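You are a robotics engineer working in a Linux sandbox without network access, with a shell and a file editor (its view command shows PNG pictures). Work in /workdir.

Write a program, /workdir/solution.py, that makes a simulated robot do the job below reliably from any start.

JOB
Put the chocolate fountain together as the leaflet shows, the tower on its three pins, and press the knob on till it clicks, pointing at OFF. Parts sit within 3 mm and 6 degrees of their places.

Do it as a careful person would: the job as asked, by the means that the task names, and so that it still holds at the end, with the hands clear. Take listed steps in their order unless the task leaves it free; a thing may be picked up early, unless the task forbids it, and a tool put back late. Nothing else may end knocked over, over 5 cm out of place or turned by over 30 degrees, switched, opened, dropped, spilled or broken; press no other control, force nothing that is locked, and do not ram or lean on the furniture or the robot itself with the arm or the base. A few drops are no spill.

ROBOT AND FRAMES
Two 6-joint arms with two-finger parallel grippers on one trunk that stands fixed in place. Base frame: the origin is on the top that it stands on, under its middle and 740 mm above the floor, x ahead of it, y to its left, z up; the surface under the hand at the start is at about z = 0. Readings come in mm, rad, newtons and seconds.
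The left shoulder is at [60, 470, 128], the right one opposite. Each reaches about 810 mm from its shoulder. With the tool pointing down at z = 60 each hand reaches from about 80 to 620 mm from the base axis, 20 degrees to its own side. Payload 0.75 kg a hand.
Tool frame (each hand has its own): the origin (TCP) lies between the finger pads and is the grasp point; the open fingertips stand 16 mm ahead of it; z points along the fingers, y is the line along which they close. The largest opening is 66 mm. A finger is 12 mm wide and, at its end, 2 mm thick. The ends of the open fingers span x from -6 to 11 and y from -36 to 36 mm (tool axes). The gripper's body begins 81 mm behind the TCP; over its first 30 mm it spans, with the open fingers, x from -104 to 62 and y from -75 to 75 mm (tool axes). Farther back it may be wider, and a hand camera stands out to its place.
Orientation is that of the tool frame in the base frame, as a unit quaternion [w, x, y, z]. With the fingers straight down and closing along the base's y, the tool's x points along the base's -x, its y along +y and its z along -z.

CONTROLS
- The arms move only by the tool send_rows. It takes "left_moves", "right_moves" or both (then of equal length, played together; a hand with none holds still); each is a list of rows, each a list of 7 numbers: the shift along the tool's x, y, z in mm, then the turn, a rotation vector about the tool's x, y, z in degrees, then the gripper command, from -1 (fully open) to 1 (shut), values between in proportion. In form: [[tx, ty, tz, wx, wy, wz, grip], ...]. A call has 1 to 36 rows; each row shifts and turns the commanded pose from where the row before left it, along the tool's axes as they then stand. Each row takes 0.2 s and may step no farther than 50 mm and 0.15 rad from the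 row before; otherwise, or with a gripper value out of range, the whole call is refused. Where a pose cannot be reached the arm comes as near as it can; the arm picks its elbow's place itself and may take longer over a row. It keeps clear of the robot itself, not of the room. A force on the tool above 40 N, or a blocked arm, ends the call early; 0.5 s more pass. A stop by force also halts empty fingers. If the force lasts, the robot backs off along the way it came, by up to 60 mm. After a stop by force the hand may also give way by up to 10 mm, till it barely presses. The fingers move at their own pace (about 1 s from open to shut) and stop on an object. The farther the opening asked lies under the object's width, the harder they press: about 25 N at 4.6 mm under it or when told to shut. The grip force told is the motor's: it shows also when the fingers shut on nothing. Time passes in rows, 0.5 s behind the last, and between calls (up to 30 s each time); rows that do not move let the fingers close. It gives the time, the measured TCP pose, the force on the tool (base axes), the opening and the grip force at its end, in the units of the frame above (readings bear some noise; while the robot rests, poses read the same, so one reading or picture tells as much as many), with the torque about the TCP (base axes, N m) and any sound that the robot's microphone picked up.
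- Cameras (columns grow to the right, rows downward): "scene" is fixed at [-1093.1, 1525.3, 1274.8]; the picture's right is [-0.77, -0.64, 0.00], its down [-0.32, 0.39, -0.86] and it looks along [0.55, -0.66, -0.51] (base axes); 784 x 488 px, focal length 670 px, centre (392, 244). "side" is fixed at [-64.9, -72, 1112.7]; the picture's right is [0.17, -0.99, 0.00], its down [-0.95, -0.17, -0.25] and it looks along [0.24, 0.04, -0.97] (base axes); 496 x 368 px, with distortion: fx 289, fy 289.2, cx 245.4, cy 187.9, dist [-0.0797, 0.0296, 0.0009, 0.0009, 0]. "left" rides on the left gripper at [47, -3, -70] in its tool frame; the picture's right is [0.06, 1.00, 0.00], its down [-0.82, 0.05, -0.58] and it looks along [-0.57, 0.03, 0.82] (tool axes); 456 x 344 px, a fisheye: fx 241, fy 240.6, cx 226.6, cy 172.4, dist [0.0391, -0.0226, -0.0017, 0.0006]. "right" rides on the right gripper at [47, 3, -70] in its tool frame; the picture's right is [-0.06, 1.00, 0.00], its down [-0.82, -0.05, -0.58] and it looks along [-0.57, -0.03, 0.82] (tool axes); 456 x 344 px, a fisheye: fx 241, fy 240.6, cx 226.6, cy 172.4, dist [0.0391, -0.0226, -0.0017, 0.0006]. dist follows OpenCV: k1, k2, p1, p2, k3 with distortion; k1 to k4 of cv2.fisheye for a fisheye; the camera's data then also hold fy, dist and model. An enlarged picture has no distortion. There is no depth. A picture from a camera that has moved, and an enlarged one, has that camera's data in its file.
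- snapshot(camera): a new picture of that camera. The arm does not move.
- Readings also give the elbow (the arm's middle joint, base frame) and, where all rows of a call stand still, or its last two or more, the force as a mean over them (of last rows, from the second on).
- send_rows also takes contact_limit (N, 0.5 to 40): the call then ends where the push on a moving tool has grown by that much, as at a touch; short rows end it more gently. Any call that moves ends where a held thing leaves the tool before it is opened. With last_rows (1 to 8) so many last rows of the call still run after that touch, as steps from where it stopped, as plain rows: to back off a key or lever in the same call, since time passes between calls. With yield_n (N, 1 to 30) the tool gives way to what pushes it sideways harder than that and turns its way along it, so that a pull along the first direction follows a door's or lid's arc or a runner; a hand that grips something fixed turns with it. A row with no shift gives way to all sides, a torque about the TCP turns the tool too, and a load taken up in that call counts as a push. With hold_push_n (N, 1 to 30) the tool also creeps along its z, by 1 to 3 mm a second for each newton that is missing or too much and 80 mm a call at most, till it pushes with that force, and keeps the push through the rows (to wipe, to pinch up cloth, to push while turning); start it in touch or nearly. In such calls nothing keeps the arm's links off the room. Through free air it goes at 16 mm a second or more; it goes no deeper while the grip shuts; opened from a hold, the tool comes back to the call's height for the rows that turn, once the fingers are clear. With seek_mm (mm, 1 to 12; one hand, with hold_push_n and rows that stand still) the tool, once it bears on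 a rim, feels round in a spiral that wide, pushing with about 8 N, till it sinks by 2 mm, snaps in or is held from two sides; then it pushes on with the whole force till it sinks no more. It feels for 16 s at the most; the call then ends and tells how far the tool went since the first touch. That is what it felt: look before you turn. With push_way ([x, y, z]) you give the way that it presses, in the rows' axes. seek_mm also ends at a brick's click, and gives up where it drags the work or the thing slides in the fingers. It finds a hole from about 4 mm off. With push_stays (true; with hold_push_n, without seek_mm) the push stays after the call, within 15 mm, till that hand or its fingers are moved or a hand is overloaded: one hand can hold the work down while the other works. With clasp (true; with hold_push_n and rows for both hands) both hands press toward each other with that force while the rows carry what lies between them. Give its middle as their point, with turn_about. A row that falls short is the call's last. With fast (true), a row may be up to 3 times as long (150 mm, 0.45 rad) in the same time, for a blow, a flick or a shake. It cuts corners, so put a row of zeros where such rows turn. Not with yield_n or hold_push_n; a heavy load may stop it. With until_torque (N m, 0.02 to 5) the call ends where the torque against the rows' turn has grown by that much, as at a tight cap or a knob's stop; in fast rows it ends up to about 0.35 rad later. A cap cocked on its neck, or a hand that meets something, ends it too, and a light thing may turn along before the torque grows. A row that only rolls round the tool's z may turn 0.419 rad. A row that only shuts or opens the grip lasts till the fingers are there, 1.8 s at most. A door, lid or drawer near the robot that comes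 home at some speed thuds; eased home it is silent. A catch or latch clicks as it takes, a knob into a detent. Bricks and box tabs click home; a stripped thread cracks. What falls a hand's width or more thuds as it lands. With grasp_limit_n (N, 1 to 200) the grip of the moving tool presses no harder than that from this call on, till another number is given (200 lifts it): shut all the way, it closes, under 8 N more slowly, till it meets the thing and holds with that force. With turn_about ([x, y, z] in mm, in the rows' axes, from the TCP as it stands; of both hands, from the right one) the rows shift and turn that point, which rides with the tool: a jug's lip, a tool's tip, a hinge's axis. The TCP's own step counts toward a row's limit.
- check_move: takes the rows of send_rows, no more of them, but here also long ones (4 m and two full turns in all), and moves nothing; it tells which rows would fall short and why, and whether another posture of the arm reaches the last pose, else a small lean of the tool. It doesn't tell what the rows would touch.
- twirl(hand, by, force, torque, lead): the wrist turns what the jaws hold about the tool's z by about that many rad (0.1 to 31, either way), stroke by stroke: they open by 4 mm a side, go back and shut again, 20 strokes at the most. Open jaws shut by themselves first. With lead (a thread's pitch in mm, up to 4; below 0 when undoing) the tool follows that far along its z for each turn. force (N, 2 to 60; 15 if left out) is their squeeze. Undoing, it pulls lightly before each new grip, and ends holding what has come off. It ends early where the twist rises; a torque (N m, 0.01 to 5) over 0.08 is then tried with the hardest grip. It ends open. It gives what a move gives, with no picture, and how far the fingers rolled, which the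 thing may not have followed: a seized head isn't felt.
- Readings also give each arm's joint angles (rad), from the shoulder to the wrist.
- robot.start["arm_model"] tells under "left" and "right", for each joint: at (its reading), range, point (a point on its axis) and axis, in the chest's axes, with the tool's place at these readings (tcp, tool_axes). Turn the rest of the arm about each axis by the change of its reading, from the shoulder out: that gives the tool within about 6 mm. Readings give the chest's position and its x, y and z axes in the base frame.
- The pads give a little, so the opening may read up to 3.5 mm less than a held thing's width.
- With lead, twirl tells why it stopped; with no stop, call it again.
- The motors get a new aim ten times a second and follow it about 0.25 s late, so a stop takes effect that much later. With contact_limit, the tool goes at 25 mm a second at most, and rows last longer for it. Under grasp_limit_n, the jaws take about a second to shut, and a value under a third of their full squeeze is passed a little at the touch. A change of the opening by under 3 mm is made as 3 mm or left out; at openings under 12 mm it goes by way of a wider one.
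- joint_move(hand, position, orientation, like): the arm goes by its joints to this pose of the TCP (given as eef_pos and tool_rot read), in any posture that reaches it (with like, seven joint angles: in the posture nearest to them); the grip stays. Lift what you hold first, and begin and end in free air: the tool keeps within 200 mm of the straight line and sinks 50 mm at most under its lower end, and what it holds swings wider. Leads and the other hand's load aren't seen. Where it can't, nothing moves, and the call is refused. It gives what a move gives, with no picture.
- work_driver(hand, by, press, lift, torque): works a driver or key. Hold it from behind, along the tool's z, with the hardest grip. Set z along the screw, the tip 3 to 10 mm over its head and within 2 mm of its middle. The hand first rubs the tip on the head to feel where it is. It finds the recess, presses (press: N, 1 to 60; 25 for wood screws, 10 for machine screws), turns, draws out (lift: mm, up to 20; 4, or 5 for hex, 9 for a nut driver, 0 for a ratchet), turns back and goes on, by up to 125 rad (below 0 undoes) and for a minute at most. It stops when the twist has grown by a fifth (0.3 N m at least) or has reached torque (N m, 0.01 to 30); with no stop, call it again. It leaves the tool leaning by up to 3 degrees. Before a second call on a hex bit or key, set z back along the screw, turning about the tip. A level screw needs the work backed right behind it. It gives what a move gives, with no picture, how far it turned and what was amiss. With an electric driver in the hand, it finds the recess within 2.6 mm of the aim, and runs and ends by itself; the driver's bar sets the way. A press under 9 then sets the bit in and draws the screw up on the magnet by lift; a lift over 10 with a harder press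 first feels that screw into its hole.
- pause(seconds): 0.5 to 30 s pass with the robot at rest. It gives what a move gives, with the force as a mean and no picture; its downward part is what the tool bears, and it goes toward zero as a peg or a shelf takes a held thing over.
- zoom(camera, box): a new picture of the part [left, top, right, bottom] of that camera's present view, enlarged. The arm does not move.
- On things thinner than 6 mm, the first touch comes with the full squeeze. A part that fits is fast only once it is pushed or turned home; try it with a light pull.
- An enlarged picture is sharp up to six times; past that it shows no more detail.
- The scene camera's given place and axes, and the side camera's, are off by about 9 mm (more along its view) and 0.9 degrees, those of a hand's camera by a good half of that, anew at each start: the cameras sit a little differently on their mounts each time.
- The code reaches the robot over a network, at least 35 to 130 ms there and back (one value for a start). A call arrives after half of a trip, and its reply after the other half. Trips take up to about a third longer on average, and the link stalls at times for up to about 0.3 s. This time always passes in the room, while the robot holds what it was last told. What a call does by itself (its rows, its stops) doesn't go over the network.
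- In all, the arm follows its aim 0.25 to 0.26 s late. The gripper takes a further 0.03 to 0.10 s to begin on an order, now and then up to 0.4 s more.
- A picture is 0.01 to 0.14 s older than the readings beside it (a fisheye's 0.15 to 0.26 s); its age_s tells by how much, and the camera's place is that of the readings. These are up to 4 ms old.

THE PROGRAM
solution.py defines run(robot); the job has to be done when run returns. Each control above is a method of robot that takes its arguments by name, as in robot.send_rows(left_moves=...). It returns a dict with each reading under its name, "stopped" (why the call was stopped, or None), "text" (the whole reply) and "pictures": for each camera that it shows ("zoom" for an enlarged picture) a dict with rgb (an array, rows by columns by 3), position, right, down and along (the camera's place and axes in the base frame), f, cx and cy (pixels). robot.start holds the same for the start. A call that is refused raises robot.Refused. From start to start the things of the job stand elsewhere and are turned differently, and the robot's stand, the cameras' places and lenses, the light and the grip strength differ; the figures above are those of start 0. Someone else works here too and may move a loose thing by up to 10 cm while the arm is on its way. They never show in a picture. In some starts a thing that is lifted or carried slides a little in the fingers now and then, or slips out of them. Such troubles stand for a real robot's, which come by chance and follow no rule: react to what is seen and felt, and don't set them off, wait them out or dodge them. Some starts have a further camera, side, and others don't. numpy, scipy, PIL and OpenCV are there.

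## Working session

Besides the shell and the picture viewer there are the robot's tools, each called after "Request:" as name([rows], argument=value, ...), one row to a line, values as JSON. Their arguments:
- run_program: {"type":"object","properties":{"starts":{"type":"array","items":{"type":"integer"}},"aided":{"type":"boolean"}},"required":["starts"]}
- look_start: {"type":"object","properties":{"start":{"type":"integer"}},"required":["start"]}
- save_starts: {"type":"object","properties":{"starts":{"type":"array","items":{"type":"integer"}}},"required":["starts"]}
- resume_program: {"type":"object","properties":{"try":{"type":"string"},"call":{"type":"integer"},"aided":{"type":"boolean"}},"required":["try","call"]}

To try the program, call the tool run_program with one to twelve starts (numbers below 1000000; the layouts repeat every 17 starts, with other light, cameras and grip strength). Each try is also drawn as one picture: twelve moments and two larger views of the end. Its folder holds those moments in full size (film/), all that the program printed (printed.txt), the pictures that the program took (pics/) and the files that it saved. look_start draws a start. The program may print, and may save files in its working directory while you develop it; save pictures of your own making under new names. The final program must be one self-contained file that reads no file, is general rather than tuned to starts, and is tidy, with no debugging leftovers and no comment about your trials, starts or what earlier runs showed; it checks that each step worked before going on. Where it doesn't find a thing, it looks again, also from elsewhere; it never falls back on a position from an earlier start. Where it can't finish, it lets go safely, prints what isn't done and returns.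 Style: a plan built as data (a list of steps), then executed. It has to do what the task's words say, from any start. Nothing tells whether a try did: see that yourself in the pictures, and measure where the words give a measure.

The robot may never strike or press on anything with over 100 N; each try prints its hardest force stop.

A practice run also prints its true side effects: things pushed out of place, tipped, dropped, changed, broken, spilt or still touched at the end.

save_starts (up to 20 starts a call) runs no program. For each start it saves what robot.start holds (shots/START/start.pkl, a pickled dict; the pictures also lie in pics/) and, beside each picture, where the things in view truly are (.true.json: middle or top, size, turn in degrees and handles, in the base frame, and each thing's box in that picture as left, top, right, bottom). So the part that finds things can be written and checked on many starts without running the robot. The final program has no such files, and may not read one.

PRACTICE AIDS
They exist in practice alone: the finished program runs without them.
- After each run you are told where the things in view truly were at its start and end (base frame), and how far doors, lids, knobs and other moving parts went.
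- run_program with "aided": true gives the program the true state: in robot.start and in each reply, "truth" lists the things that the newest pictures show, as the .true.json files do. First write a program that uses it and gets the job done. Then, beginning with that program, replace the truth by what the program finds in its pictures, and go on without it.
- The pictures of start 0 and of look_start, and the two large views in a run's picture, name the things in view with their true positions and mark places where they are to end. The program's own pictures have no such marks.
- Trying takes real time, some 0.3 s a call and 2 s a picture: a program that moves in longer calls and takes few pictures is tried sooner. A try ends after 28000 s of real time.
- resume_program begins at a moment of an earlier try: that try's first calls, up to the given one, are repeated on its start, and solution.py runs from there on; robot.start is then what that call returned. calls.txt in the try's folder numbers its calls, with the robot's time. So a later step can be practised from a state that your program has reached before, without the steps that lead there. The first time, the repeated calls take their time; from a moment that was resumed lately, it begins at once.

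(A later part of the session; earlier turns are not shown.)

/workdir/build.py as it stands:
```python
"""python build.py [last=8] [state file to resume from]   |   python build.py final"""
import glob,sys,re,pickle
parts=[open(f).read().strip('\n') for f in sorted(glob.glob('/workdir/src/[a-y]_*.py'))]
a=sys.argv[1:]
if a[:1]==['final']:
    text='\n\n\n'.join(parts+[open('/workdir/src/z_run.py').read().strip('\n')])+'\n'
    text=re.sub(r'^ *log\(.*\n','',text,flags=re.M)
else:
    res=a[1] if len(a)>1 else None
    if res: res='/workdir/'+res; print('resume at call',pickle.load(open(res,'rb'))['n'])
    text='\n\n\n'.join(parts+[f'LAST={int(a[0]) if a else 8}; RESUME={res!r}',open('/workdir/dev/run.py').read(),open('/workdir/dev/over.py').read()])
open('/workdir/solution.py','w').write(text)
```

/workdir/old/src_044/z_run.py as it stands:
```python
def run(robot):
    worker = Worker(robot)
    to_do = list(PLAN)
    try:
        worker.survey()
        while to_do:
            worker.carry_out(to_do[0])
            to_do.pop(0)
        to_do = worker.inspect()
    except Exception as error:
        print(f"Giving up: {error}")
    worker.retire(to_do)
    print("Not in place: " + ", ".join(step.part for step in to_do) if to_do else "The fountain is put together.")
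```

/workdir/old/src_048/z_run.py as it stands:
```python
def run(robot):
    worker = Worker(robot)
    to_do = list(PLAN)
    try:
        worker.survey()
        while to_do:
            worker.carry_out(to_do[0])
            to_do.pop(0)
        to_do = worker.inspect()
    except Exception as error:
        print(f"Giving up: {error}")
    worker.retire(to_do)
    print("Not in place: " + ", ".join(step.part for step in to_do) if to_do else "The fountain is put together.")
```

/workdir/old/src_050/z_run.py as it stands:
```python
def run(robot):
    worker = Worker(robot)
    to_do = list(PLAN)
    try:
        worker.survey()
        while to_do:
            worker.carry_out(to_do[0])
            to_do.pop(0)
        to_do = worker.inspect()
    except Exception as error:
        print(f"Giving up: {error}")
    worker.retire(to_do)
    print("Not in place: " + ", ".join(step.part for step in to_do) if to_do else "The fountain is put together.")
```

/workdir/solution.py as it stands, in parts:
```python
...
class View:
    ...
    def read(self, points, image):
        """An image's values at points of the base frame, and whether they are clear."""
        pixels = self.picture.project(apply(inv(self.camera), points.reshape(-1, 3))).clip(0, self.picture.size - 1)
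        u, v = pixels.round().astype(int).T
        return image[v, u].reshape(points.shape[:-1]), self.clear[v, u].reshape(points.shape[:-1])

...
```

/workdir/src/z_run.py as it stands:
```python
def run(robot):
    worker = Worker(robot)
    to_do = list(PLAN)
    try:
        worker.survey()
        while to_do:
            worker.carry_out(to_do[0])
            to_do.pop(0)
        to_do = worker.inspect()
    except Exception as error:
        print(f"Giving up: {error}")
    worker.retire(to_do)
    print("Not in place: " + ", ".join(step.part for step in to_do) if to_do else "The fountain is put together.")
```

```bash
cd /workdir; python build.py final; wc solution.py; awk 'length>130' solution.py; python -m pyflakes solution.py 2>&1 | head; grep -n "log(" solution.py; sleep 540; cat /tmp/t51b_0.txt /tmp/t51b_1.txt
```

```text
  2072  12596 104630 solution.py
python3.13: No module named pyflakes
1137:    logs = np.log(cv2.GaussianBlur(rgb.astype(np.float32), (0, 0), 1.0) + 8)
0 022_start204 [2 1 1 5 3 2 3 3 3 2] 
2 022_start212 [0 3 2 6 5 5 8 6 3 4] 
4 024_start208 [ 2  7  5 12  3  6  3  7  4  5] 
6 024_start210 [ 5  6  4 13  5  7  8  8  4  3] 
8 024_start213 [5 7 4 2 3 3 4 1 6 5] 
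10 024_start215 [4 4 4 9 4 5 4 6 2 3] 
12 025_start224 [3 4 3 6 1 2 1 1 5 2] 
14 028_start234 [ 7  9  8 11  5 10  7  9  9  6] 
16 028_start236 [ 5  6  5 17  3  2  3  1  7  3] 
18 028_start241 [2 4 1 6 1 1 2 2 5 1] 
20 029_start301 [ 2  7  6 18  6  8  6  8  5  4] 
22 029_start303 [ 3  2  2 10  2  2  3  2  6  2] 
24 029_start305 [ 2  5  3 11  3  5  2  5  4  1] 
26 029_start307 [5 5 4 3 4 4 4 3 7 6] 
28 029_start309 [3 5 2 6 1 3 1 0 5 2] 
30 029_start311 [3 5 4 7 2 2 1 1 4 4] 
32 030_start310 [ 3 10  6 18  5  8  4  8  5  7] 
34 030_start313 [ 8 11 11 20 11 13 12 14  8  8] 
36 030_start315 [4 8 5 7 3 7 3 6 7 4] 
38 030_start320 [ 5  4  3 10  3  1  4  2  5  4] 
40 031_start314 [2 5 3 6 5 5 6 7 5 3] 
42 031_start320 [ 4  3  3 10  3  1  4  1  5  4] 
44 032_start401 [4 4 3 5 3 5 4 3 4 2] 
46 032_start403 [ 2  6  5 12  4  7  4  6  7  3] 
48 032_start405 [ 3  2  2 10  4  1  5  2  6  3] 
50 032_start407 [3 1 1 5 3 1 5 2 3 2] 
52 033_start409 [7 7 6 4 5 6 6 4 9 7] 
54 033_start411 [2 4 2 6 1 3 2 2 6 2] 
56 033_start413 [ 5  7  6 13  4  5  0  4  8  6] 
58 033_start415 [ 7 10 10 14 11 12 11 13  8  8] 
60 035_start428 [4 6 4 5 2 4 1 1 7 4] 
62 035_start462 [4 6 4 5 2 3 2 1 7 3] 
64 035_start496 [ 3  6  4 11  3  5  3  2  5  4] 
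66 036_start418 [ 5  5  4 19  4  6  3  4  3  4] 
68 036_start420 [ 1  5  5 12  5  7  5  6  7  3] 
70 037_start418 [ 5  5  5 13  4  7  3  4  3  4] 
72 037_start421 [ 4  6  5 11  6  5  6  7  7  3] 
74 038_start530 [3 4 3 6 2 3 1 1 5 3] 
76 039_start15 [ 6  7  7 17  4  4  1  2  9  3] 
78 041_start530 [4 6 4 5 3 6 2 1 6 4] 
80 041_start581 [2 4 1 6 1 1 1 2 4 1] 
82 042_start600 [3 5 4 7 3 4 2 3 5 4] 
1 022_start206 [ 2  4  3 12  2  4  5  3  3  3] 
3 024_start205 [ 7  7  6  3  4  5  4  3 10  8] 
5 024_start209 [4 7 5 8 3 4 1 3 7 5] 
7 024_start211 [ 9 11 12 20 13 15 15 16 10 10] 
9 024_start214 [ 4  3  3 13  3  5  2  3  2  2] 
11 025_start222 [5 5 5 5 4 6 7 3 7 6] 
13 028_start233 [ 2  7  5 12  5  8  5  7  6  3] 
15 028_start235 [ 3  2  2 10  2  2  4  2  4  3] 
17 028_start237 [ 3  3  1 11  2  4  2  3  4  2] 
19 029_start300 [ 5  6  7 14  6 10  4  9  5  6] 
21 029_start302 [ 5  6  7 11  6  8  7  9  7  4] 
23 029_start304 [ 5  7  6 19  4  3  3  1  9  4] 
25 029_start306 [3 2 2 5 5 4 4 5 4 2] 
27 029_start308 [ 1  2  1 12  2  2  4  4  3  1] 
29 029_start310 [ 2  9  4 12  4  6  3  6  3  6] 
31 030_start309 [2 4 2 6 1 1 1 0 5 2] 
33 030_start312 [ 5  6  4 13  5  7  3  6  5  4] 
35 030_start314 [1 2 2 6 4 4 7 5 3 4] 
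37 030_start316 [ 3  3  3 12  2  4  1  2  2  2] 
39 031_start310 [ 2  8  5 18  5  7  4  7  4  6] 
41 031_start316 [4 5 3 8 1 5 1 2 3 2] 
43 032_start400 [4 7 3 7 2 3 1 3 6 4] 
45 032_start402 [3 3 4 9 5 6 5 6 4 3] 
47 032_start404 [ 3  4  5 11  3  6  6  6  4  3] 
49 032_start406 [ 5  4  4 11  2  3  4  3  5  1] 
51 032_start408 [3 1 2 5 4 3 2 4 4 3] 
53 033_start410 [ 3  5  4 17  2  6  5  4  4  3] 
55 033_start412 [ 4 10  7 19  6  9  5  9  6  9] 
57 033_start414 [ 3  6  2 13  4  6  5  6  5  2] 
59 033_start416 [2 4 3 6 5 5 8 7 4 2] 
61 035_start445 [2 4 2 6 1 3 1 1 5 2] 
63 035_start479 [3 5 3 5 2 4 2 2 5 2] 
65 036_start417 [4 7 4 7 2 5 3 3 6 4] 
67 036_start419 [ 4  5  7 19  6  8  3  9  6  5] 
69 037_start417 [4 7 5 7 3 4 2 2 7 4] 
71 037_start420 [ 1  5  4 12  5  6  3  6  7  2] 
73 038_start513 [2 4 2 5 2 3 4 3 4 2] 
75 038_start547 [ 1  1  1 23  2  4  2  2  3  0] 
77 040_start15 [ 5  5  5 11  3  4  1  3  7  2] 
79 041_start564 [3 4 3 6 2 3 1 0 5 3] 
81 041_start598 [4 6 4 5 2 3 1 1 6 3] 
83 045_start564 [3 5 3 5 2 3 1 1 5 3] 
```

```bash
cd /workdir; ps aux | grep t51 | head -3; tail -12 /tmp/t51b_0.txt; tail -12 /tmp/t51b_1.txt; grep -c . /tmp/t51b_*.txt; grep -E "BAD|miss|Error" /tmp/t51b_*.txt; wc solution.py; tail -15 solution.py
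```

```text
agent    13316  0.0  0.0   4320  2644 ?        S    03:53   0:00 grep t51
78 041_start530 [4 6 4 5 3 6 2 1 6 4] 
80 041_start581 [2 4 1 6 1 1 1 2 4 1] 
82 042_start600 [3 5 4 7 3 4 2 3 5 4] 
84 045_start581 [1 3 1 6 0 2 0 1 4 1] 
86 047_start603 [4 6 1 6 3 4 9 6 3 3] 
88 047_start609 [ 4  3  2 16  2  2  2  3  4  3] 
90 048_start622 [5 5 4 8 3 5 3 4 3 4] 
92 048_start624 [ 1  2  3 12  4  6  5  6  4  2] 
94 048_start626 [ 3  2  2 10  3  2  4  2  4  3] 
96 048_start628 [ 4  4  2 11  1  3  4  2  4  3] 
98 048_start630 [6 6 6 3 5 6 5 4 8 7] 
100 048_start632 [3 5 3 5 2 3 5 2 6 2] 
79 041_start564 [3 4 3 6 2 3 1 0 5 3] 
81 041_start598 [4 6 4 5 2 3 1 1 6 3] 
83 045_start564 [3 5 3 5 2 3 1 1 5 3] 
85 045_start615 [2 3 2 6 1 1 3 2 5 2] 
87 047_start605 [ 4  4  3 13  2  5  3  3  2  3] 
89 048_start621 [ 4  7  4 10  1  3  1  3  8  5] 
91 048_start623 [ 4  4  5 18  5  7  4  8  4  4] 
93 048_start625 [ 7  9  8 11  6 10  6 10  8  6] 
95 048_start627 [ 7  7  5 11  4  4  2  4  9  5] 
97 048_start629 [6 4 3 5 3 1 2 3 7 4] 
99 048_start631 [ 2  4  3 16  2  5  5  4  5  3] 
101 049_start626 [2 2 2 4 3 2 4 2 4 3] 
/tmp/t51b_0.txt:51
/tmp/t51b_1.txt:51
  2072  12596 104630 solution.py


def run(robot):
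    worker = Worker(robot)
    to_do = list(PLAN)
    try:
        worker.survey()
        while to_do:
            worker.carry_out(to_do[0])
            to_do.pop(0)
        to_do = worker.inspect()
    except Exception as error:
        print(f"Giving up: {error}")
    worker.retire(to_do)
    print("Not in place: " + ", ".join(step.part for step in to_do) if to_do else "The fountain is put together.")
```

```bash
cd /workdir; python build.py final; cp solution.py old/final_050.py; rm -rf old/src_050; cp -r src old/src_050; python -c "import ast;ast.parse(open('solution.py').read());print('ok')"; grep -nE "open\(|pickle|truth|imwrite|\blog\(" solution.py
```

```text
ok
1137:    logs = np.log(cv2.GaussianBlur(rgb.astype(np.float32), (0, 0), 1.0) + 8)
```

Request:
run_program(starts=[633,634,635,636,637,638,639,640,641,642,643,644])

```text
start 633: the program ran to its end; ended at 773 s after 388 calls; force stops 0; side effects: none; picture: runs/050_start633/film.png
truly, at the start (base frame, mm): fountain basin middle [282.0, 432.0, 17.0], turned -32.0 degrees; fountain auger middle [577.0, 204.0, 92.0], turned -92.0 degrees; fountain tower middle [674.0, 424.0, 83.0], turned -24.0 degrees; large fountain tier middle [305.0, -65.0, 19.0], turned -7.0 degrees; middle fountain tier middle [456.0, -13.0, 17.0], turned 86.0 degrees; small fountain tier middle [343.0, -207.0, 15.0], turned 37.0 degrees; fountain crown middle [492.0, -183.0, 14.0], turned -151.0 degrees; fountain knob middle [579.0, 322.0, 9.0], turned 177.0 degrees; fountain base middle [373.0, 150.0, 45.0], turned -90.0 degrees; auger stand middle [577.0, 204.0, 13.0], turned -92.0 degrees; leaflet middle [662.0, -108.0, 133.0], turned -87.0 degrees
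truly, at the end (base frame, mm): fountain basin middle [410.0, 150.0, 79.0], turned -90.0 degrees; fountain auger middle [410.0, 150.0, 152.0], turned -90.0 degrees; fountain tower middle [410.0, 150.0, 157.0], turned -90.0 degrees; large fountain tier middle [410.0, 150.0, 131.0], turned 13.0 degrees; middle fountain tier middle [411.0, 149.0, 171.0], turned 36.0 degrees; small fountain tier middle [411.0, 150.0, 207.0], turned 37.0 degrees; fountain crown middle [411.0, 150.0, 242.0], turned -102.0 degrees; fountain knob middle [298.0, 150.0, 39.0], turned -90.0 degrees
The fountain is put together.

start 634: the program ran to its end; ended at 708 s after 369 calls; force stops 0; side effects: none; picture: runs/050_start634/film.png
truly, at the start (base frame, mm): fountain basin middle [263.0, 433.0, 17.0], turned -55.0 degrees; fountain auger middle [520.0, 287.0, 92.0], turned -75.0 degrees; fountain tower middle [485.0, 465.0, 83.0], turned -117.0 degrees; large fountain tier middle [291.0, -9.0, 19.0], turned -83.0 degrees; middle fountain tier middle [437.0, -29.0, 17.0], turned -96.0 degrees; small fountain tier middle [250.0, -164.0, 15.0], turned -123.0 degrees; fountain crown middle [417.0, -172.0, 14.0], turned -37.0 degrees; fountain knob middle [193.0, 195.0, 9.0], turned -65.0 degrees; fountain base middle [373.0, 150.0, 45.0], turned -90.0 degrees; leaflet middle [655.0, -208.0, 133.0], turned -97.0 degrees; auger stand middle [520.0, 287.0, 13.0], turned -75.0 degrees
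truly, at the end (base frame, mm): fountain basin middle [409.0, 151.0, 79.0], turned -90.0 degrees; fountain auger middle [409.0, 150.0, 152.0], turned -90.0 degrees; fountain tower middle [409.0, 151.0, 157.0], turned -89.0 degrees; large fountain tier middle [409.0, 151.0, 131.0], turned -83.0 degrees; middle fountain tier middle [410.0, 151.0, 171.0], turned -147.0 degrees; small fountain tier middle [409.0, 151.0, 207.0], turned -73.0 degrees; fountain crown middle [410.0, 151.0, 242.0], turned -3.0 degrees; fountain knob middle [298.0, 151.0, 39.0], turned -92.0 degrees
The fountain is put together.

start 635: the program ran to its end; ended at 779 s after 393 calls; force stops 0; side effects: none; picture: runs/050_start635/film.png
truly, at the start (base frame, mm): fountain basin middle [287.0, 464.0, 17.0], turned 5.0 degrees; fountain auger middle [557.0, 157.0, 92.0], turned -53.0 degrees; fountain tower middle [606.0, 478.0, 83.0], turned 3.0 degrees; large fountain tier middle [362.0, -16.0, 19.0], turned -8.0 degrees; middle fountain tier middle [499.0, -98.0, 17.0], turned -89.0 degrees; small fountain tier middle [229.0, -178.0, 15.0], turned -9.0 degrees; fountain crown middle [401.0, -239.0, 14.0], turned 54.0 degrees; fountain knob middle [196.0, 254.0, 9.0], turned -53.0 degrees; fountain base middle [373.0, 150.0, 45.0], turned -90.0 degrees; auger stand middle [557.0, 157.0, 13.0], turned -53.0 degrees; leaflet middle [669.0, -150.0, 133.0], turned -90.0 degrees
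truly, at the end (base frame, mm): fountain basin middle [410.0, 151.0, 79.0], turned 29.0 degrees; fountain auger middle [410.0, 150.0, 152.0], turned -90.0 degrees; fountain tower middle [410.0, 151.0, 157.0], turned -91.0 degrees; large fountain tier middle [410.0, 151.0, 131.0], turned -49.0 degrees; middle fountain tier middle [410.0, 151.0, 171.0], turned -101.0 degrees; small fountain tier middle [410.0, 151.0, 207.0], turned 39.0 degrees; fountain crown middle [410.0, 151.0, 242.0], turned 122.0 degrees; fountain knob middle [298.0, 150.0, 39.0], turned -90.0 degrees
The fountain is put together.

start 636: the program ran to its end; ended at 799 s after 406 calls; force stops 0; side effects: none; picture: runs/050_start636/film.png
truly, at the start (base frame, mm): fountain basin middle [259.0, 402.0, 17.0], turned 9.0 degrees; fountain auger middle [557.0, 247.0, 92.0], turned -76.0 degrees; fountain tower middle [539.0, 370.0, 83.0], turned -85.0 degrees; large fountain tier middle [237.0, -37.0, 19.0], turned 141.0 degrees; middle fountain tier middle [440.0, -71.0, 17.0], turned 82.0 degrees; small fountain tier middle [336.0, -231.0, 15.0], turned 155.0 degrees; fountain crown middle [447.0, -257.0, 14.0], turned 2.0 degrees; fountain knob middle [161.0, 219.0, 9.0], turned 3.0 degrees; fountain base middle [373.0, 150.0, 45.0], turned -90.0 degrees; leaflet middle [636.0, -62.0, 133.0], turned -91.0 degrees; auger stand middle [557.0, 247.0, 13.0], turned -76.0 degrees
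truly, at the end (base frame, mm): fountain basin middle [410.0, 149.0, 79.0], turned 30.0 degrees; fountain auger middle [410.0, 150.0, 152.0], turned -90.0 degrees; fountain tower middle [410.0, 149.0, 157.0], turned -90.0 degrees; large fountain tier middle [410.0, 148.0, 131.0], turned -163.0 degrees; middle fountain tier middle [410.0, 149.0, 171.0], turned 82.0 degrees; small fountain tier middle [411.0, 148.0, 207.0], turned -175.0 degrees; fountain crown middle [410.0, 149.0, 242.0], turned 51.0 degrees; fountain knob middle [298.0, 150.0, 39.0], turned -90.0 degrees
The fountain is put together.

start 637: the program ran to its end; ended at 802 s after 393 calls; force stops 0; side effects: none; picture: runs/050_start637/film.png
truly, at the start (base frame, mm): fountain basin middle [297.0, 272.0, 17.0], turned -6.0 degrees; fountain auger middle [454.0, 179.0, 92.0], turned -90.0 degrees; fountain tower middle [584.0, 180.0, 83.0], turned -122.0 degrees; large fountain tier middle [246.0, -159.0, 19.0], turned -12.0 degrees; middle fountain tier middle [395.0, -212.0, 17.0], turned -98.0 degrees; small fountain tier middle [136.0, -335.0, 15.0], turned 138.0 degrees; fountain crown middle [451.0, -333.0, 14.0], turned -25.0 degrees; fountain knob middle [108.0, 145.0, 9.0], turned -96.0 degrees; fountain base middle [323.0, 0.0, 45.0], turned -90.0 degrees; auger stand middle [454.0, 179.0, 13.0], turned -90.0 degrees; leaflet middle [622.0, -271.0, 133.0], turned -94.0 degrees
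truly, at the end (base frame, mm): fountain basin middle [360.0, 0.0, 79.0], turned 30.0 degrees; fountain auger middle [360.0, 0.0, 152.0], turned -89.0 degrees; fountain tower middle [360.0, 1.0, 157.0], turned 150.0 degrees; large fountain tier middle [360.0, 1.0, 131.0], turned -43.0 degrees; middle fountain tier middle [360.0, 1.0, 171.0], turned -108.0 degrees; small fountain tier middle [360.0, 0.0, 207.0], turned 8.0 degrees; fountain crown middle [360.0, 1.0, 242.0], turned -25.0 degrees; fountain knob middle [248.0, 0.0, 39.0], turned -91.0 degrees
The fountain is put together.

start 638: the program ran to its end; ended at 816 s after 398 calls; force stops 0; side effects: none; picture: runs/050_start638/film.png
truly, at the start (base frame, mm): fountain basin middle [277.0, 436.0, 17.0], turned -90.0 degrees; fountain auger middle [479.0, 297.0, 92.0], turned -91.0 degrees; fountain tower middle [617.0, 357.0, 83.0], turned -11.0 degrees; large fountain tier middle [160.0, -4.0, 19.0], turned 15.0 degrees; middle fountain tier middle [459.0, 0.0, 17.0], turned 11.0 degrees; small fountain tier middle [321.0, -219.0, 15.0], turned 133.0 degrees; fountain crown middle [494.0, -153.0, 14.0], turned 164.0 degrees; fountain knob middle [176.0, 237.0, 9.0], turned 101.0 degrees; fountain base middle [373.0, 150.0, 45.0], turned -90.0 degrees; auger stand middle [479.0, 297.0, 13.0], turned -91.0 degrees; leaflet middle [673.0, -138.0, 133.0], turned -93.0 degrees
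truly, at the end (base frame, mm): fountain basin middle [410.0, 150.0, 79.0], turned -90.0 degrees; fountain auger middle [410.0, 150.0, 152.0], turned -90.0 degrees; fountain tower middle [410.0, 150.0, 157.0], turned -90.0 degrees; large fountain tier middle [410.0, 149.0, 131.0], turned 158.0 degrees; middle fountain tier middle [410.0, 149.0, 171.0], turned -49.0 degrees; small fountain tier middle [410.0, 150.0, 207.0], turned 133.0 degrees; fountain crown middle [410.0, 149.0, 242.0], turned -165.0 degrees; fountain knob middle [298.0, 150.0, 39.0], turned -90.0 degrees
large tier: the left arm stopped short: stopped in row 14 (left hand): the held thing left the tool; the commanded pose is now the measured one
The fountain is put together.

start 639: the program ran to its end; ended at 683 s after 358 calls; force stops 0; side effects: none; picture: runs/050_start639/film.png
truly, at the start (base frame, mm): fountain basin middle [253.0, 362.0, 17.0], turned -90.0 degrees; fountain auger middle [427.0, 292.0, 92.0], turned -80.0 degrees; fountain tower middle [426.0, 461.0, 83.0], turned -135.0 degrees; large fountain tier middle [173.0, -22.0, 19.0], turned 25.0 degrees; middle fountain tier middle [478.0, 127.0, 17.0], turned -11.0 degrees; small fountain tier middle [152.0, -226.0, 15.0], turned -14.0 degrees; fountain crown middle [286.0, -219.0, 14.0], turned 146.0 degrees; fountain knob middle [124.0, 320.0, 9.0], turned 69.0 degrees; fountain base middle [273.0, 150.0, 45.0], turned -90.0 degrees; leaflet middle [572.0, -200.0, 133.0], turned -87.0 degrees; auger stand middle [427.0, 292.0, 13.0], turned -80.0 degrees
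truly, at the end (base frame, mm): fountain basin middle [310.0, 151.0, 79.0], turned -89.0 degrees; fountain auger middle [310.0, 150.0, 152.0], turned -90.0 degrees; fountain tower middle [310.0, 150.0, 157.0], turned 151.0 degrees; large fountain tier middle [309.0, 150.0, 131.0], turned 35.0 degrees; middle fountain tier middle [309.0, 150.0, 171.0], turned 20.0 degrees; small fountain tier middle [310.0, 150.0, 207.0], turned -83.0 degrees; fountain crown middle [310.0, 150.0, 242.0], turned 97.0 degrees; fountain knob middle [198.0, 150.0, 39.0], turned -90.0 degrees
The fountain is put together.

start 640: the program ran to its end; ended at 816 s after 401 calls; force stops 0; side effects: none; picture: runs/050_start640/film.png
truly, at the start (base frame, mm): fountain basin middle [353.0, 436.0, 17.0], turned 93.0 degrees; fountain auger middle [575.0, 174.0, 92.0], turned -65.0 degrees; fountain tower middle [532.0, 444.0, 83.0], turned 22.0 degrees; large fountain tier middle [298.0, -44.0, 19.0], turned -85.0 degrees; middle fountain tier middle [440.0, -4.0, 17.0], turned -169.0 degrees; small fountain tier middle [267.0, -209.0, 15.0], turned -152.0 degrees; fountain crown middle [472.0, -125.0, 14.0], turned -167.0 degrees; fountain knob middle [213.0, 264.0, 9.0], turned -136.0 degrees; fountain base middle [373.0, 150.0, 45.0], turned -90.0 degrees; auger stand middle [575.0, 174.0, 13.0], turned -65.0 degrees; leaflet middle [632.0, -205.0, 133.0], turned -87.0 degrees
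truly, at the end (base frame, mm): fountain basin middle [410.0, 150.0, 79.0], turned 29.0 degrees; fountain auger middle [410.0, 150.0, 152.0], turned -90.0 degrees; fountain tower middle [410.0, 151.0, 157.0], turned 30.0 degrees; large fountain tier middle [410.0, 151.0, 131.0], turned -55.0 degrees; middle fountain tier middle [411.0, 151.0, 171.0], turned 119.0 degrees; small fountain tier middle [410.0, 151.0, 207.0], turned -138.0 degrees; fountain crown middle [410.0, 151.0, 242.0], turned -168.0 degrees; fountain knob middle [298.0, 151.0, 39.0], turned -93.0 degrees
small tier: the small tier is not where it was
The fountain is put together.

start 641: the program ran to its end; ended at 777 s after 405 calls; force stops 0; side effects: none; picture: runs/050_start641/film.png
truly, at the start (base frame, mm): fountain basin middle [342.0, 450.0, 17.0], turned -80.0 degrees; fountain auger middle [579.0, 237.0, 92.0], turned -79.0 degrees; fountain tower middle [612.0, 362.0, 83.0], turned 176.0 degrees; large fountain tier middle [239.0, -43.0, 19.0], turned -104.0 degrees; middle fountain tier middle [434.0, -86.0, 17.0], turned -75.0 degrees; small fountain tier middle [229.0, -203.0, 15.0], turned -80.0 degrees; fountain crown middle [346.0, -213.0, 14.0], turned 162.0 degrees; fountain knob middle [174.0, 216.0, 9.0], turned -64.0 degrees; fountain base middle [373.0, 150.0, 45.0], turned -90.0 degrees; auger stand middle [579.0, 237.0, 13.0], turned -79.0 degrees; leaflet middle [651.0, -145.0, 133.0], turned -89.0 degrees
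truly, at the end (base frame, mm): fountain basin middle [410.0, 150.0, 79.0], turned -90.0 degrees; fountain auger middle [410.0, 150.0, 152.0], turned -90.0 degrees; fountain tower middle [410.0, 151.0, 157.0], turned 149.0 degrees; large fountain tier middle [410.0, 151.0, 131.0], turned -65.0 degrees; middle fountain tier middle [410.0, 150.0, 171.0], turned -65.0 degrees; small fountain tier middle [410.0, 150.0, 207.0], turned -45.0 degrees; fountain crown middle [410.0, 151.0, 242.0], turned 165.0 degrees; fountain knob middle [298.0, 150.0, 39.0], turned -91.0 degrees
The fountain is put together.

start 642: the program ran to its end; ended at 741 s after 376 calls; force stops 0; side effects: none; picture: runs/050_start642/film.png
truly, at the start (base frame, mm): fountain basin middle [322.0, 412.0, 17.0], turned 57.0 degrees; fountain auger middle [503.0, 306.0, 92.0], turned -82.0 degrees; fountain tower middle [508.0, 455.0, 83.0], turned 17.0 degrees; large fountain tier middle [183.0, -22.0, 19.0], turned 12.0 degrees; middle fountain tier middle [571.0, 171.0, 17.0], turned -72.0 degrees; small fountain tier middle [304.0, -206.0, 15.0], turned 24.0 degrees; fountain crown middle [449.0, -160.0, 14.0], turned -20.0 degrees; fountain knob middle [251.0, 256.0, 9.0], turned -21.0 degrees; fountain base middle [373.0, 150.0, 45.0], turned -90.0 degrees; auger stand middle [503.0, 306.0, 13.0], turned -82.0 degrees; leaflet middle [645.0, -181.0, 133.0], turned -79.0 degrees
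truly, at the end (base frame, mm): fountain basin middle [411.0, 150.0, 79.0], turned 30.0 degrees; fountain auger middle [410.0, 150.0, 152.0], turned -90.0 degrees; fountain tower middle [411.0, 150.0, 157.0], turned 31.0 degrees; large fountain tier middle [411.0, 150.0, 131.0], turned 72.0 degrees; middle fountain tier middle [411.0, 150.0, 171.0], turned -43.0 degrees; small fountain tier middle [411.0, 150.0, 207.0], turned 44.0 degrees; fountain crown middle [411.0, 150.0, 242.0], turned -20.0 degrees; fountain knob middle [298.0, 150.0, 39.0], turned -90.0 degrees
knob: the knob is not where it was
The fountain is put together.

start 643: the program ran to its end; ended at 855 s after 431 calls; force stops 0; side effects: none; picture: runs/050_start643/film.png
truly, at the start (base frame, mm): fountain basin middle [361.0, 517.0, 17.0], turned -109.0 degrees; fountain auger middle [547.0, 203.0, 92.0], turned -72.0 degrees; fountain tower middle [379.0, 312.0, 83.0], turned -9.0 degrees; large fountain tier middle [130.0, 76.0, 19.0], turned -92.0 degrees; middle fountain tier middle [470.0, -84.0, 17.0], turned 83.0 degrees; small fountain tier middle [191.0, -173.0, 15.0], turned 48.0 degrees; fountain crown middle [474.0, -211.0, 14.0], turned 14.0 degrees; fountain knob middle [230.0, 180.0, 9.0], turned -179.0 degrees; fountain base middle [373.0, 150.0, 45.0], turned -90.0 degrees; auger stand middle [547.0, 203.0, 13.0], turned -72.0 degrees; leaflet middle [665.0, -155.0, 133.0], turned -91.0 degrees
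truly, at the end (base frame, mm): fountain basin middle [409.0, 150.0, 79.0], turned -90.0 degrees; fountain auger middle [410.0, 150.0, 152.0], turned -90.0 degrees; fountain tower middle [410.0, 150.0, 157.0], turned 30.0 degrees; large fountain tier middle [410.0, 150.0, 131.0], turned -12.0 degrees; middle fountain tier middle [410.0, 150.0, 171.0], turned 85.0 degrees; small fountain tier middle [410.0, 150.0, 207.0], turned 118.0 degrees; fountain crown middle [410.0, 151.0, 242.0], turned 55.0 degrees; fountain knob middle [298.0, 150.0, 39.0], turned -91.0 degrees
basin: the basin is not where it was
The fountain is put together.

start 644: the program ran to its end; ended at 815 s after 408 calls; force stops 0; side effects: none; picture: runs/050_start644/film.png
truly, at the start (base frame, mm): fountain basin middle [305.0, 457.0, 17.0], turned 81.0 degrees; fountain auger middle [550.0, 201.0, 92.0], turned -66.0 degrees; fountain tower middle [604.0, 335.0, 83.0], turned -130.0 degrees; large fountain tier middle [360.0, -8.0, 19.0], turned -98.0 degrees; middle fountain tier middle [210.0, -14.0, 17.0], turned 176.0 degrees; small fountain tier middle [345.0, -183.0, 15.0], turned -71.0 degrees; fountain crown middle [133.0, -137.0, 14.0], turned -124.0 degrees; fountain knob middle [488.0, -12.0, 9.0], turned 145.0 degrees; fountain base middle [373.0, 150.0, 45.0], turned -90.0 degrees; auger stand middle [550.0, 201.0, 13.0], turned -66.0 degrees; leaflet middle [682.0, -178.0, 133.0], turned -90.0 degrees
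truly, at the end (base frame, mm): fountain basin middle [410.0, 151.0, 79.0], turned 30.0 degrees; fountain auger middle [410.0, 150.0, 152.0], turned -89.0 degrees; fountain tower middle [410.0, 150.0, 157.0], turned 150.0 degrees; large fountain tier middle [411.0, 150.0, 131.0], turned -119.0 degrees; middle fountain tier middle [411.0, 150.0, 171.0], turned -103.0 degrees; small fountain tier middle [410.0, 150.0, 207.0], turned -40.0 degrees; fountain crown middle [410.0, 149.0, 242.0], turned -34.0 degrees; fountain knob middle [298.0, 150.0, 39.0], turned -89.0 degrees
basin: the basin is not where it was
The fountain is put together.
```

View /workdir/runs/050_start638/film.png

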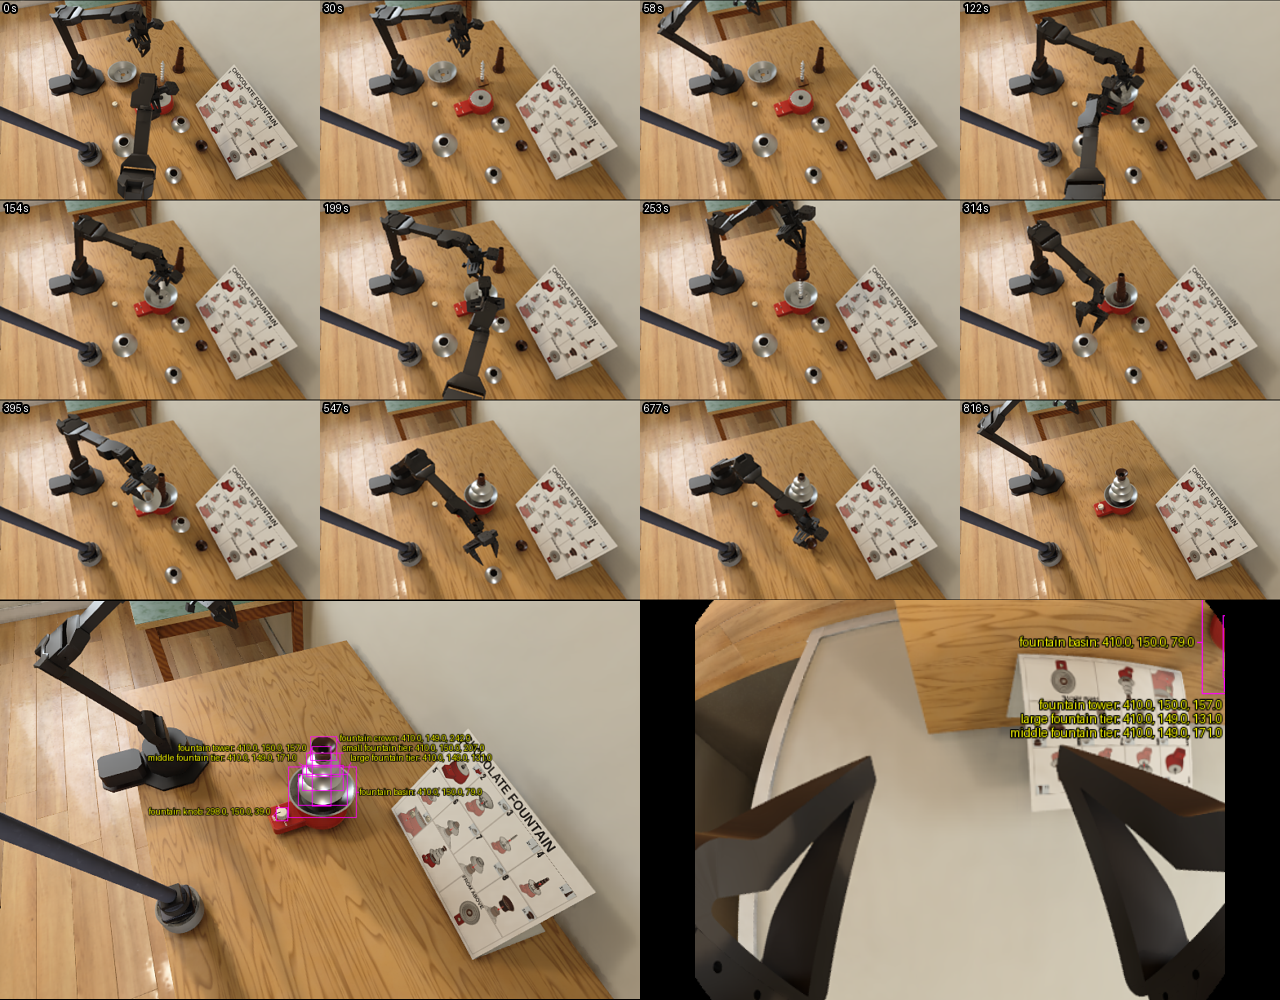

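View /workdir/runs/050_start640/film.png

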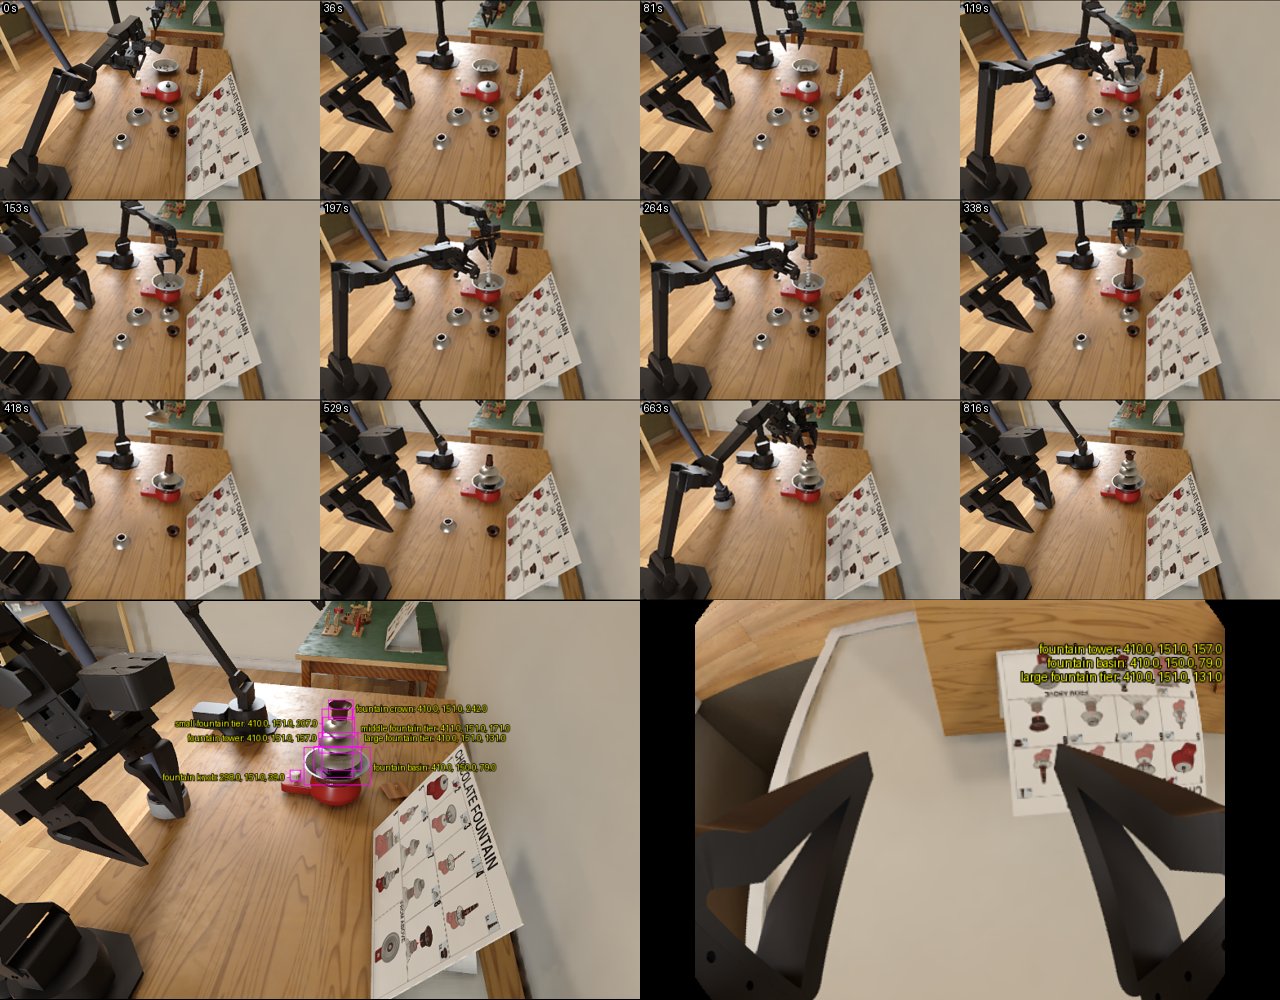

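```bash
cd /workdir; cmp solution.py old/final_050.py && echo same; ls runs/050_start638; grep -n -B6 -A14 "left the tool" runs/050_start638/calls.txt | cut -c1-260; python - <<'E'
import ast,re,collections
s=open('solution.py').read(); t=ast.parse(s)
names=collections.Counter(re.findall(r'[A-Za-z_]\w*',s))
defs=[n.name for n in ast.walk(t) if isinstance(n,(ast.FunctionDef,ast.ClassDef))]
defs+=[x.id for n in t.body if isinstance(n,ast.Assign) for g in n.targets for x in ast.walk(g) if isinstance(x,ast.Name)]
defs+=[(a.asname or a.name).split('.')[0] for n in t.body if isinstance(n,(ast.Import,ast.ImportFrom)) for a in n.names]
print('unused:',[d for d in defs if names[d]<2])
for f in ast.walk(t):
    if isinstance(f,ast.FunctionDef):
        st={n.id for n in ast.walk(f) if isinstance(n,ast.Name) and isinstance(n.ctx,ast.Store)}|{a.arg for a in f.args.args}
        ld={n.id for n in ast.walk(f) if isinstance(n,ast.Name) and isinstance(n.ctx,ast.Load)}
        u=st-ld-{'_','self'}
        if u: print(f.name,u)
E
grep -nE "#|\"\"\"" solution.py | grep -iE "trial|start [0-9]|earlier run|runs? |debug|TODO|showed|practice" ; grep -n "print(" solution.py; sed -n 1,40p solution.py
```

```text
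same
calls.txt
film
film.png
pics
printed.txt
solution.py
unused: []
hides {'eye'}
129:    """A solid of revolution. The profile runs counter-clockwise through (radius, height, sharp)."""
1246:def footprint(name):
1443:        distances = [block.distance(apply(self.world.pose(None, other), cells)) - 0.7 * footprint(name)
1631:        free -= footprint(self.step.part)
2026:                print(f"{step.part}: {trouble}")
2070:        print(f"Giving up: {error}")
2072:    print("Not in place: " + ", ".join(step.part for step in to_do) if to_do else "The fountain is put together.")
"""Puts the chocolate fountain together.

The hand cameras survey the table, and each part's edges are fitted to close pictures. The steps of PLAN are then
carried out one after another: a part is taken, watched on its way down, and checked on its seat before the next.
"""

from collections import namedtuple
from contextlib import suppress
from itertools import islice, product

import cv2
import numpy as np
from scipy.linalg import block_diag
from scipy.sparse.csgraph import dijkstra
from scipy.spatial import ConvexHull
from scipy.spatial.distance import cdist
from scipy.spatial.transform import Rotation

# ----------------------------------------------------------------------------------------------
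# Poses: 4 x 4 matrices, millimetres and radians
# ----------------------------------------------------------------------------------------------

UP = np.array([0.0, 0.0, 1.0])
norm = np.linalg.norm
inv = np.linalg.inv
rad = np.radians


def rot(vector):
    return cv2.Rodrigues(np.asarray(vector, float).reshape(3))[0]


def rotvec(matrix):
    return Rotation.from_matrix(matrix[:3, :3]).as_rotvec()


def rot_x(a):
    c, s = np.cos(a), np.sin(a)
    return np.array([[1, 0, 0], [0, c, -s], [0, s, c]])
```

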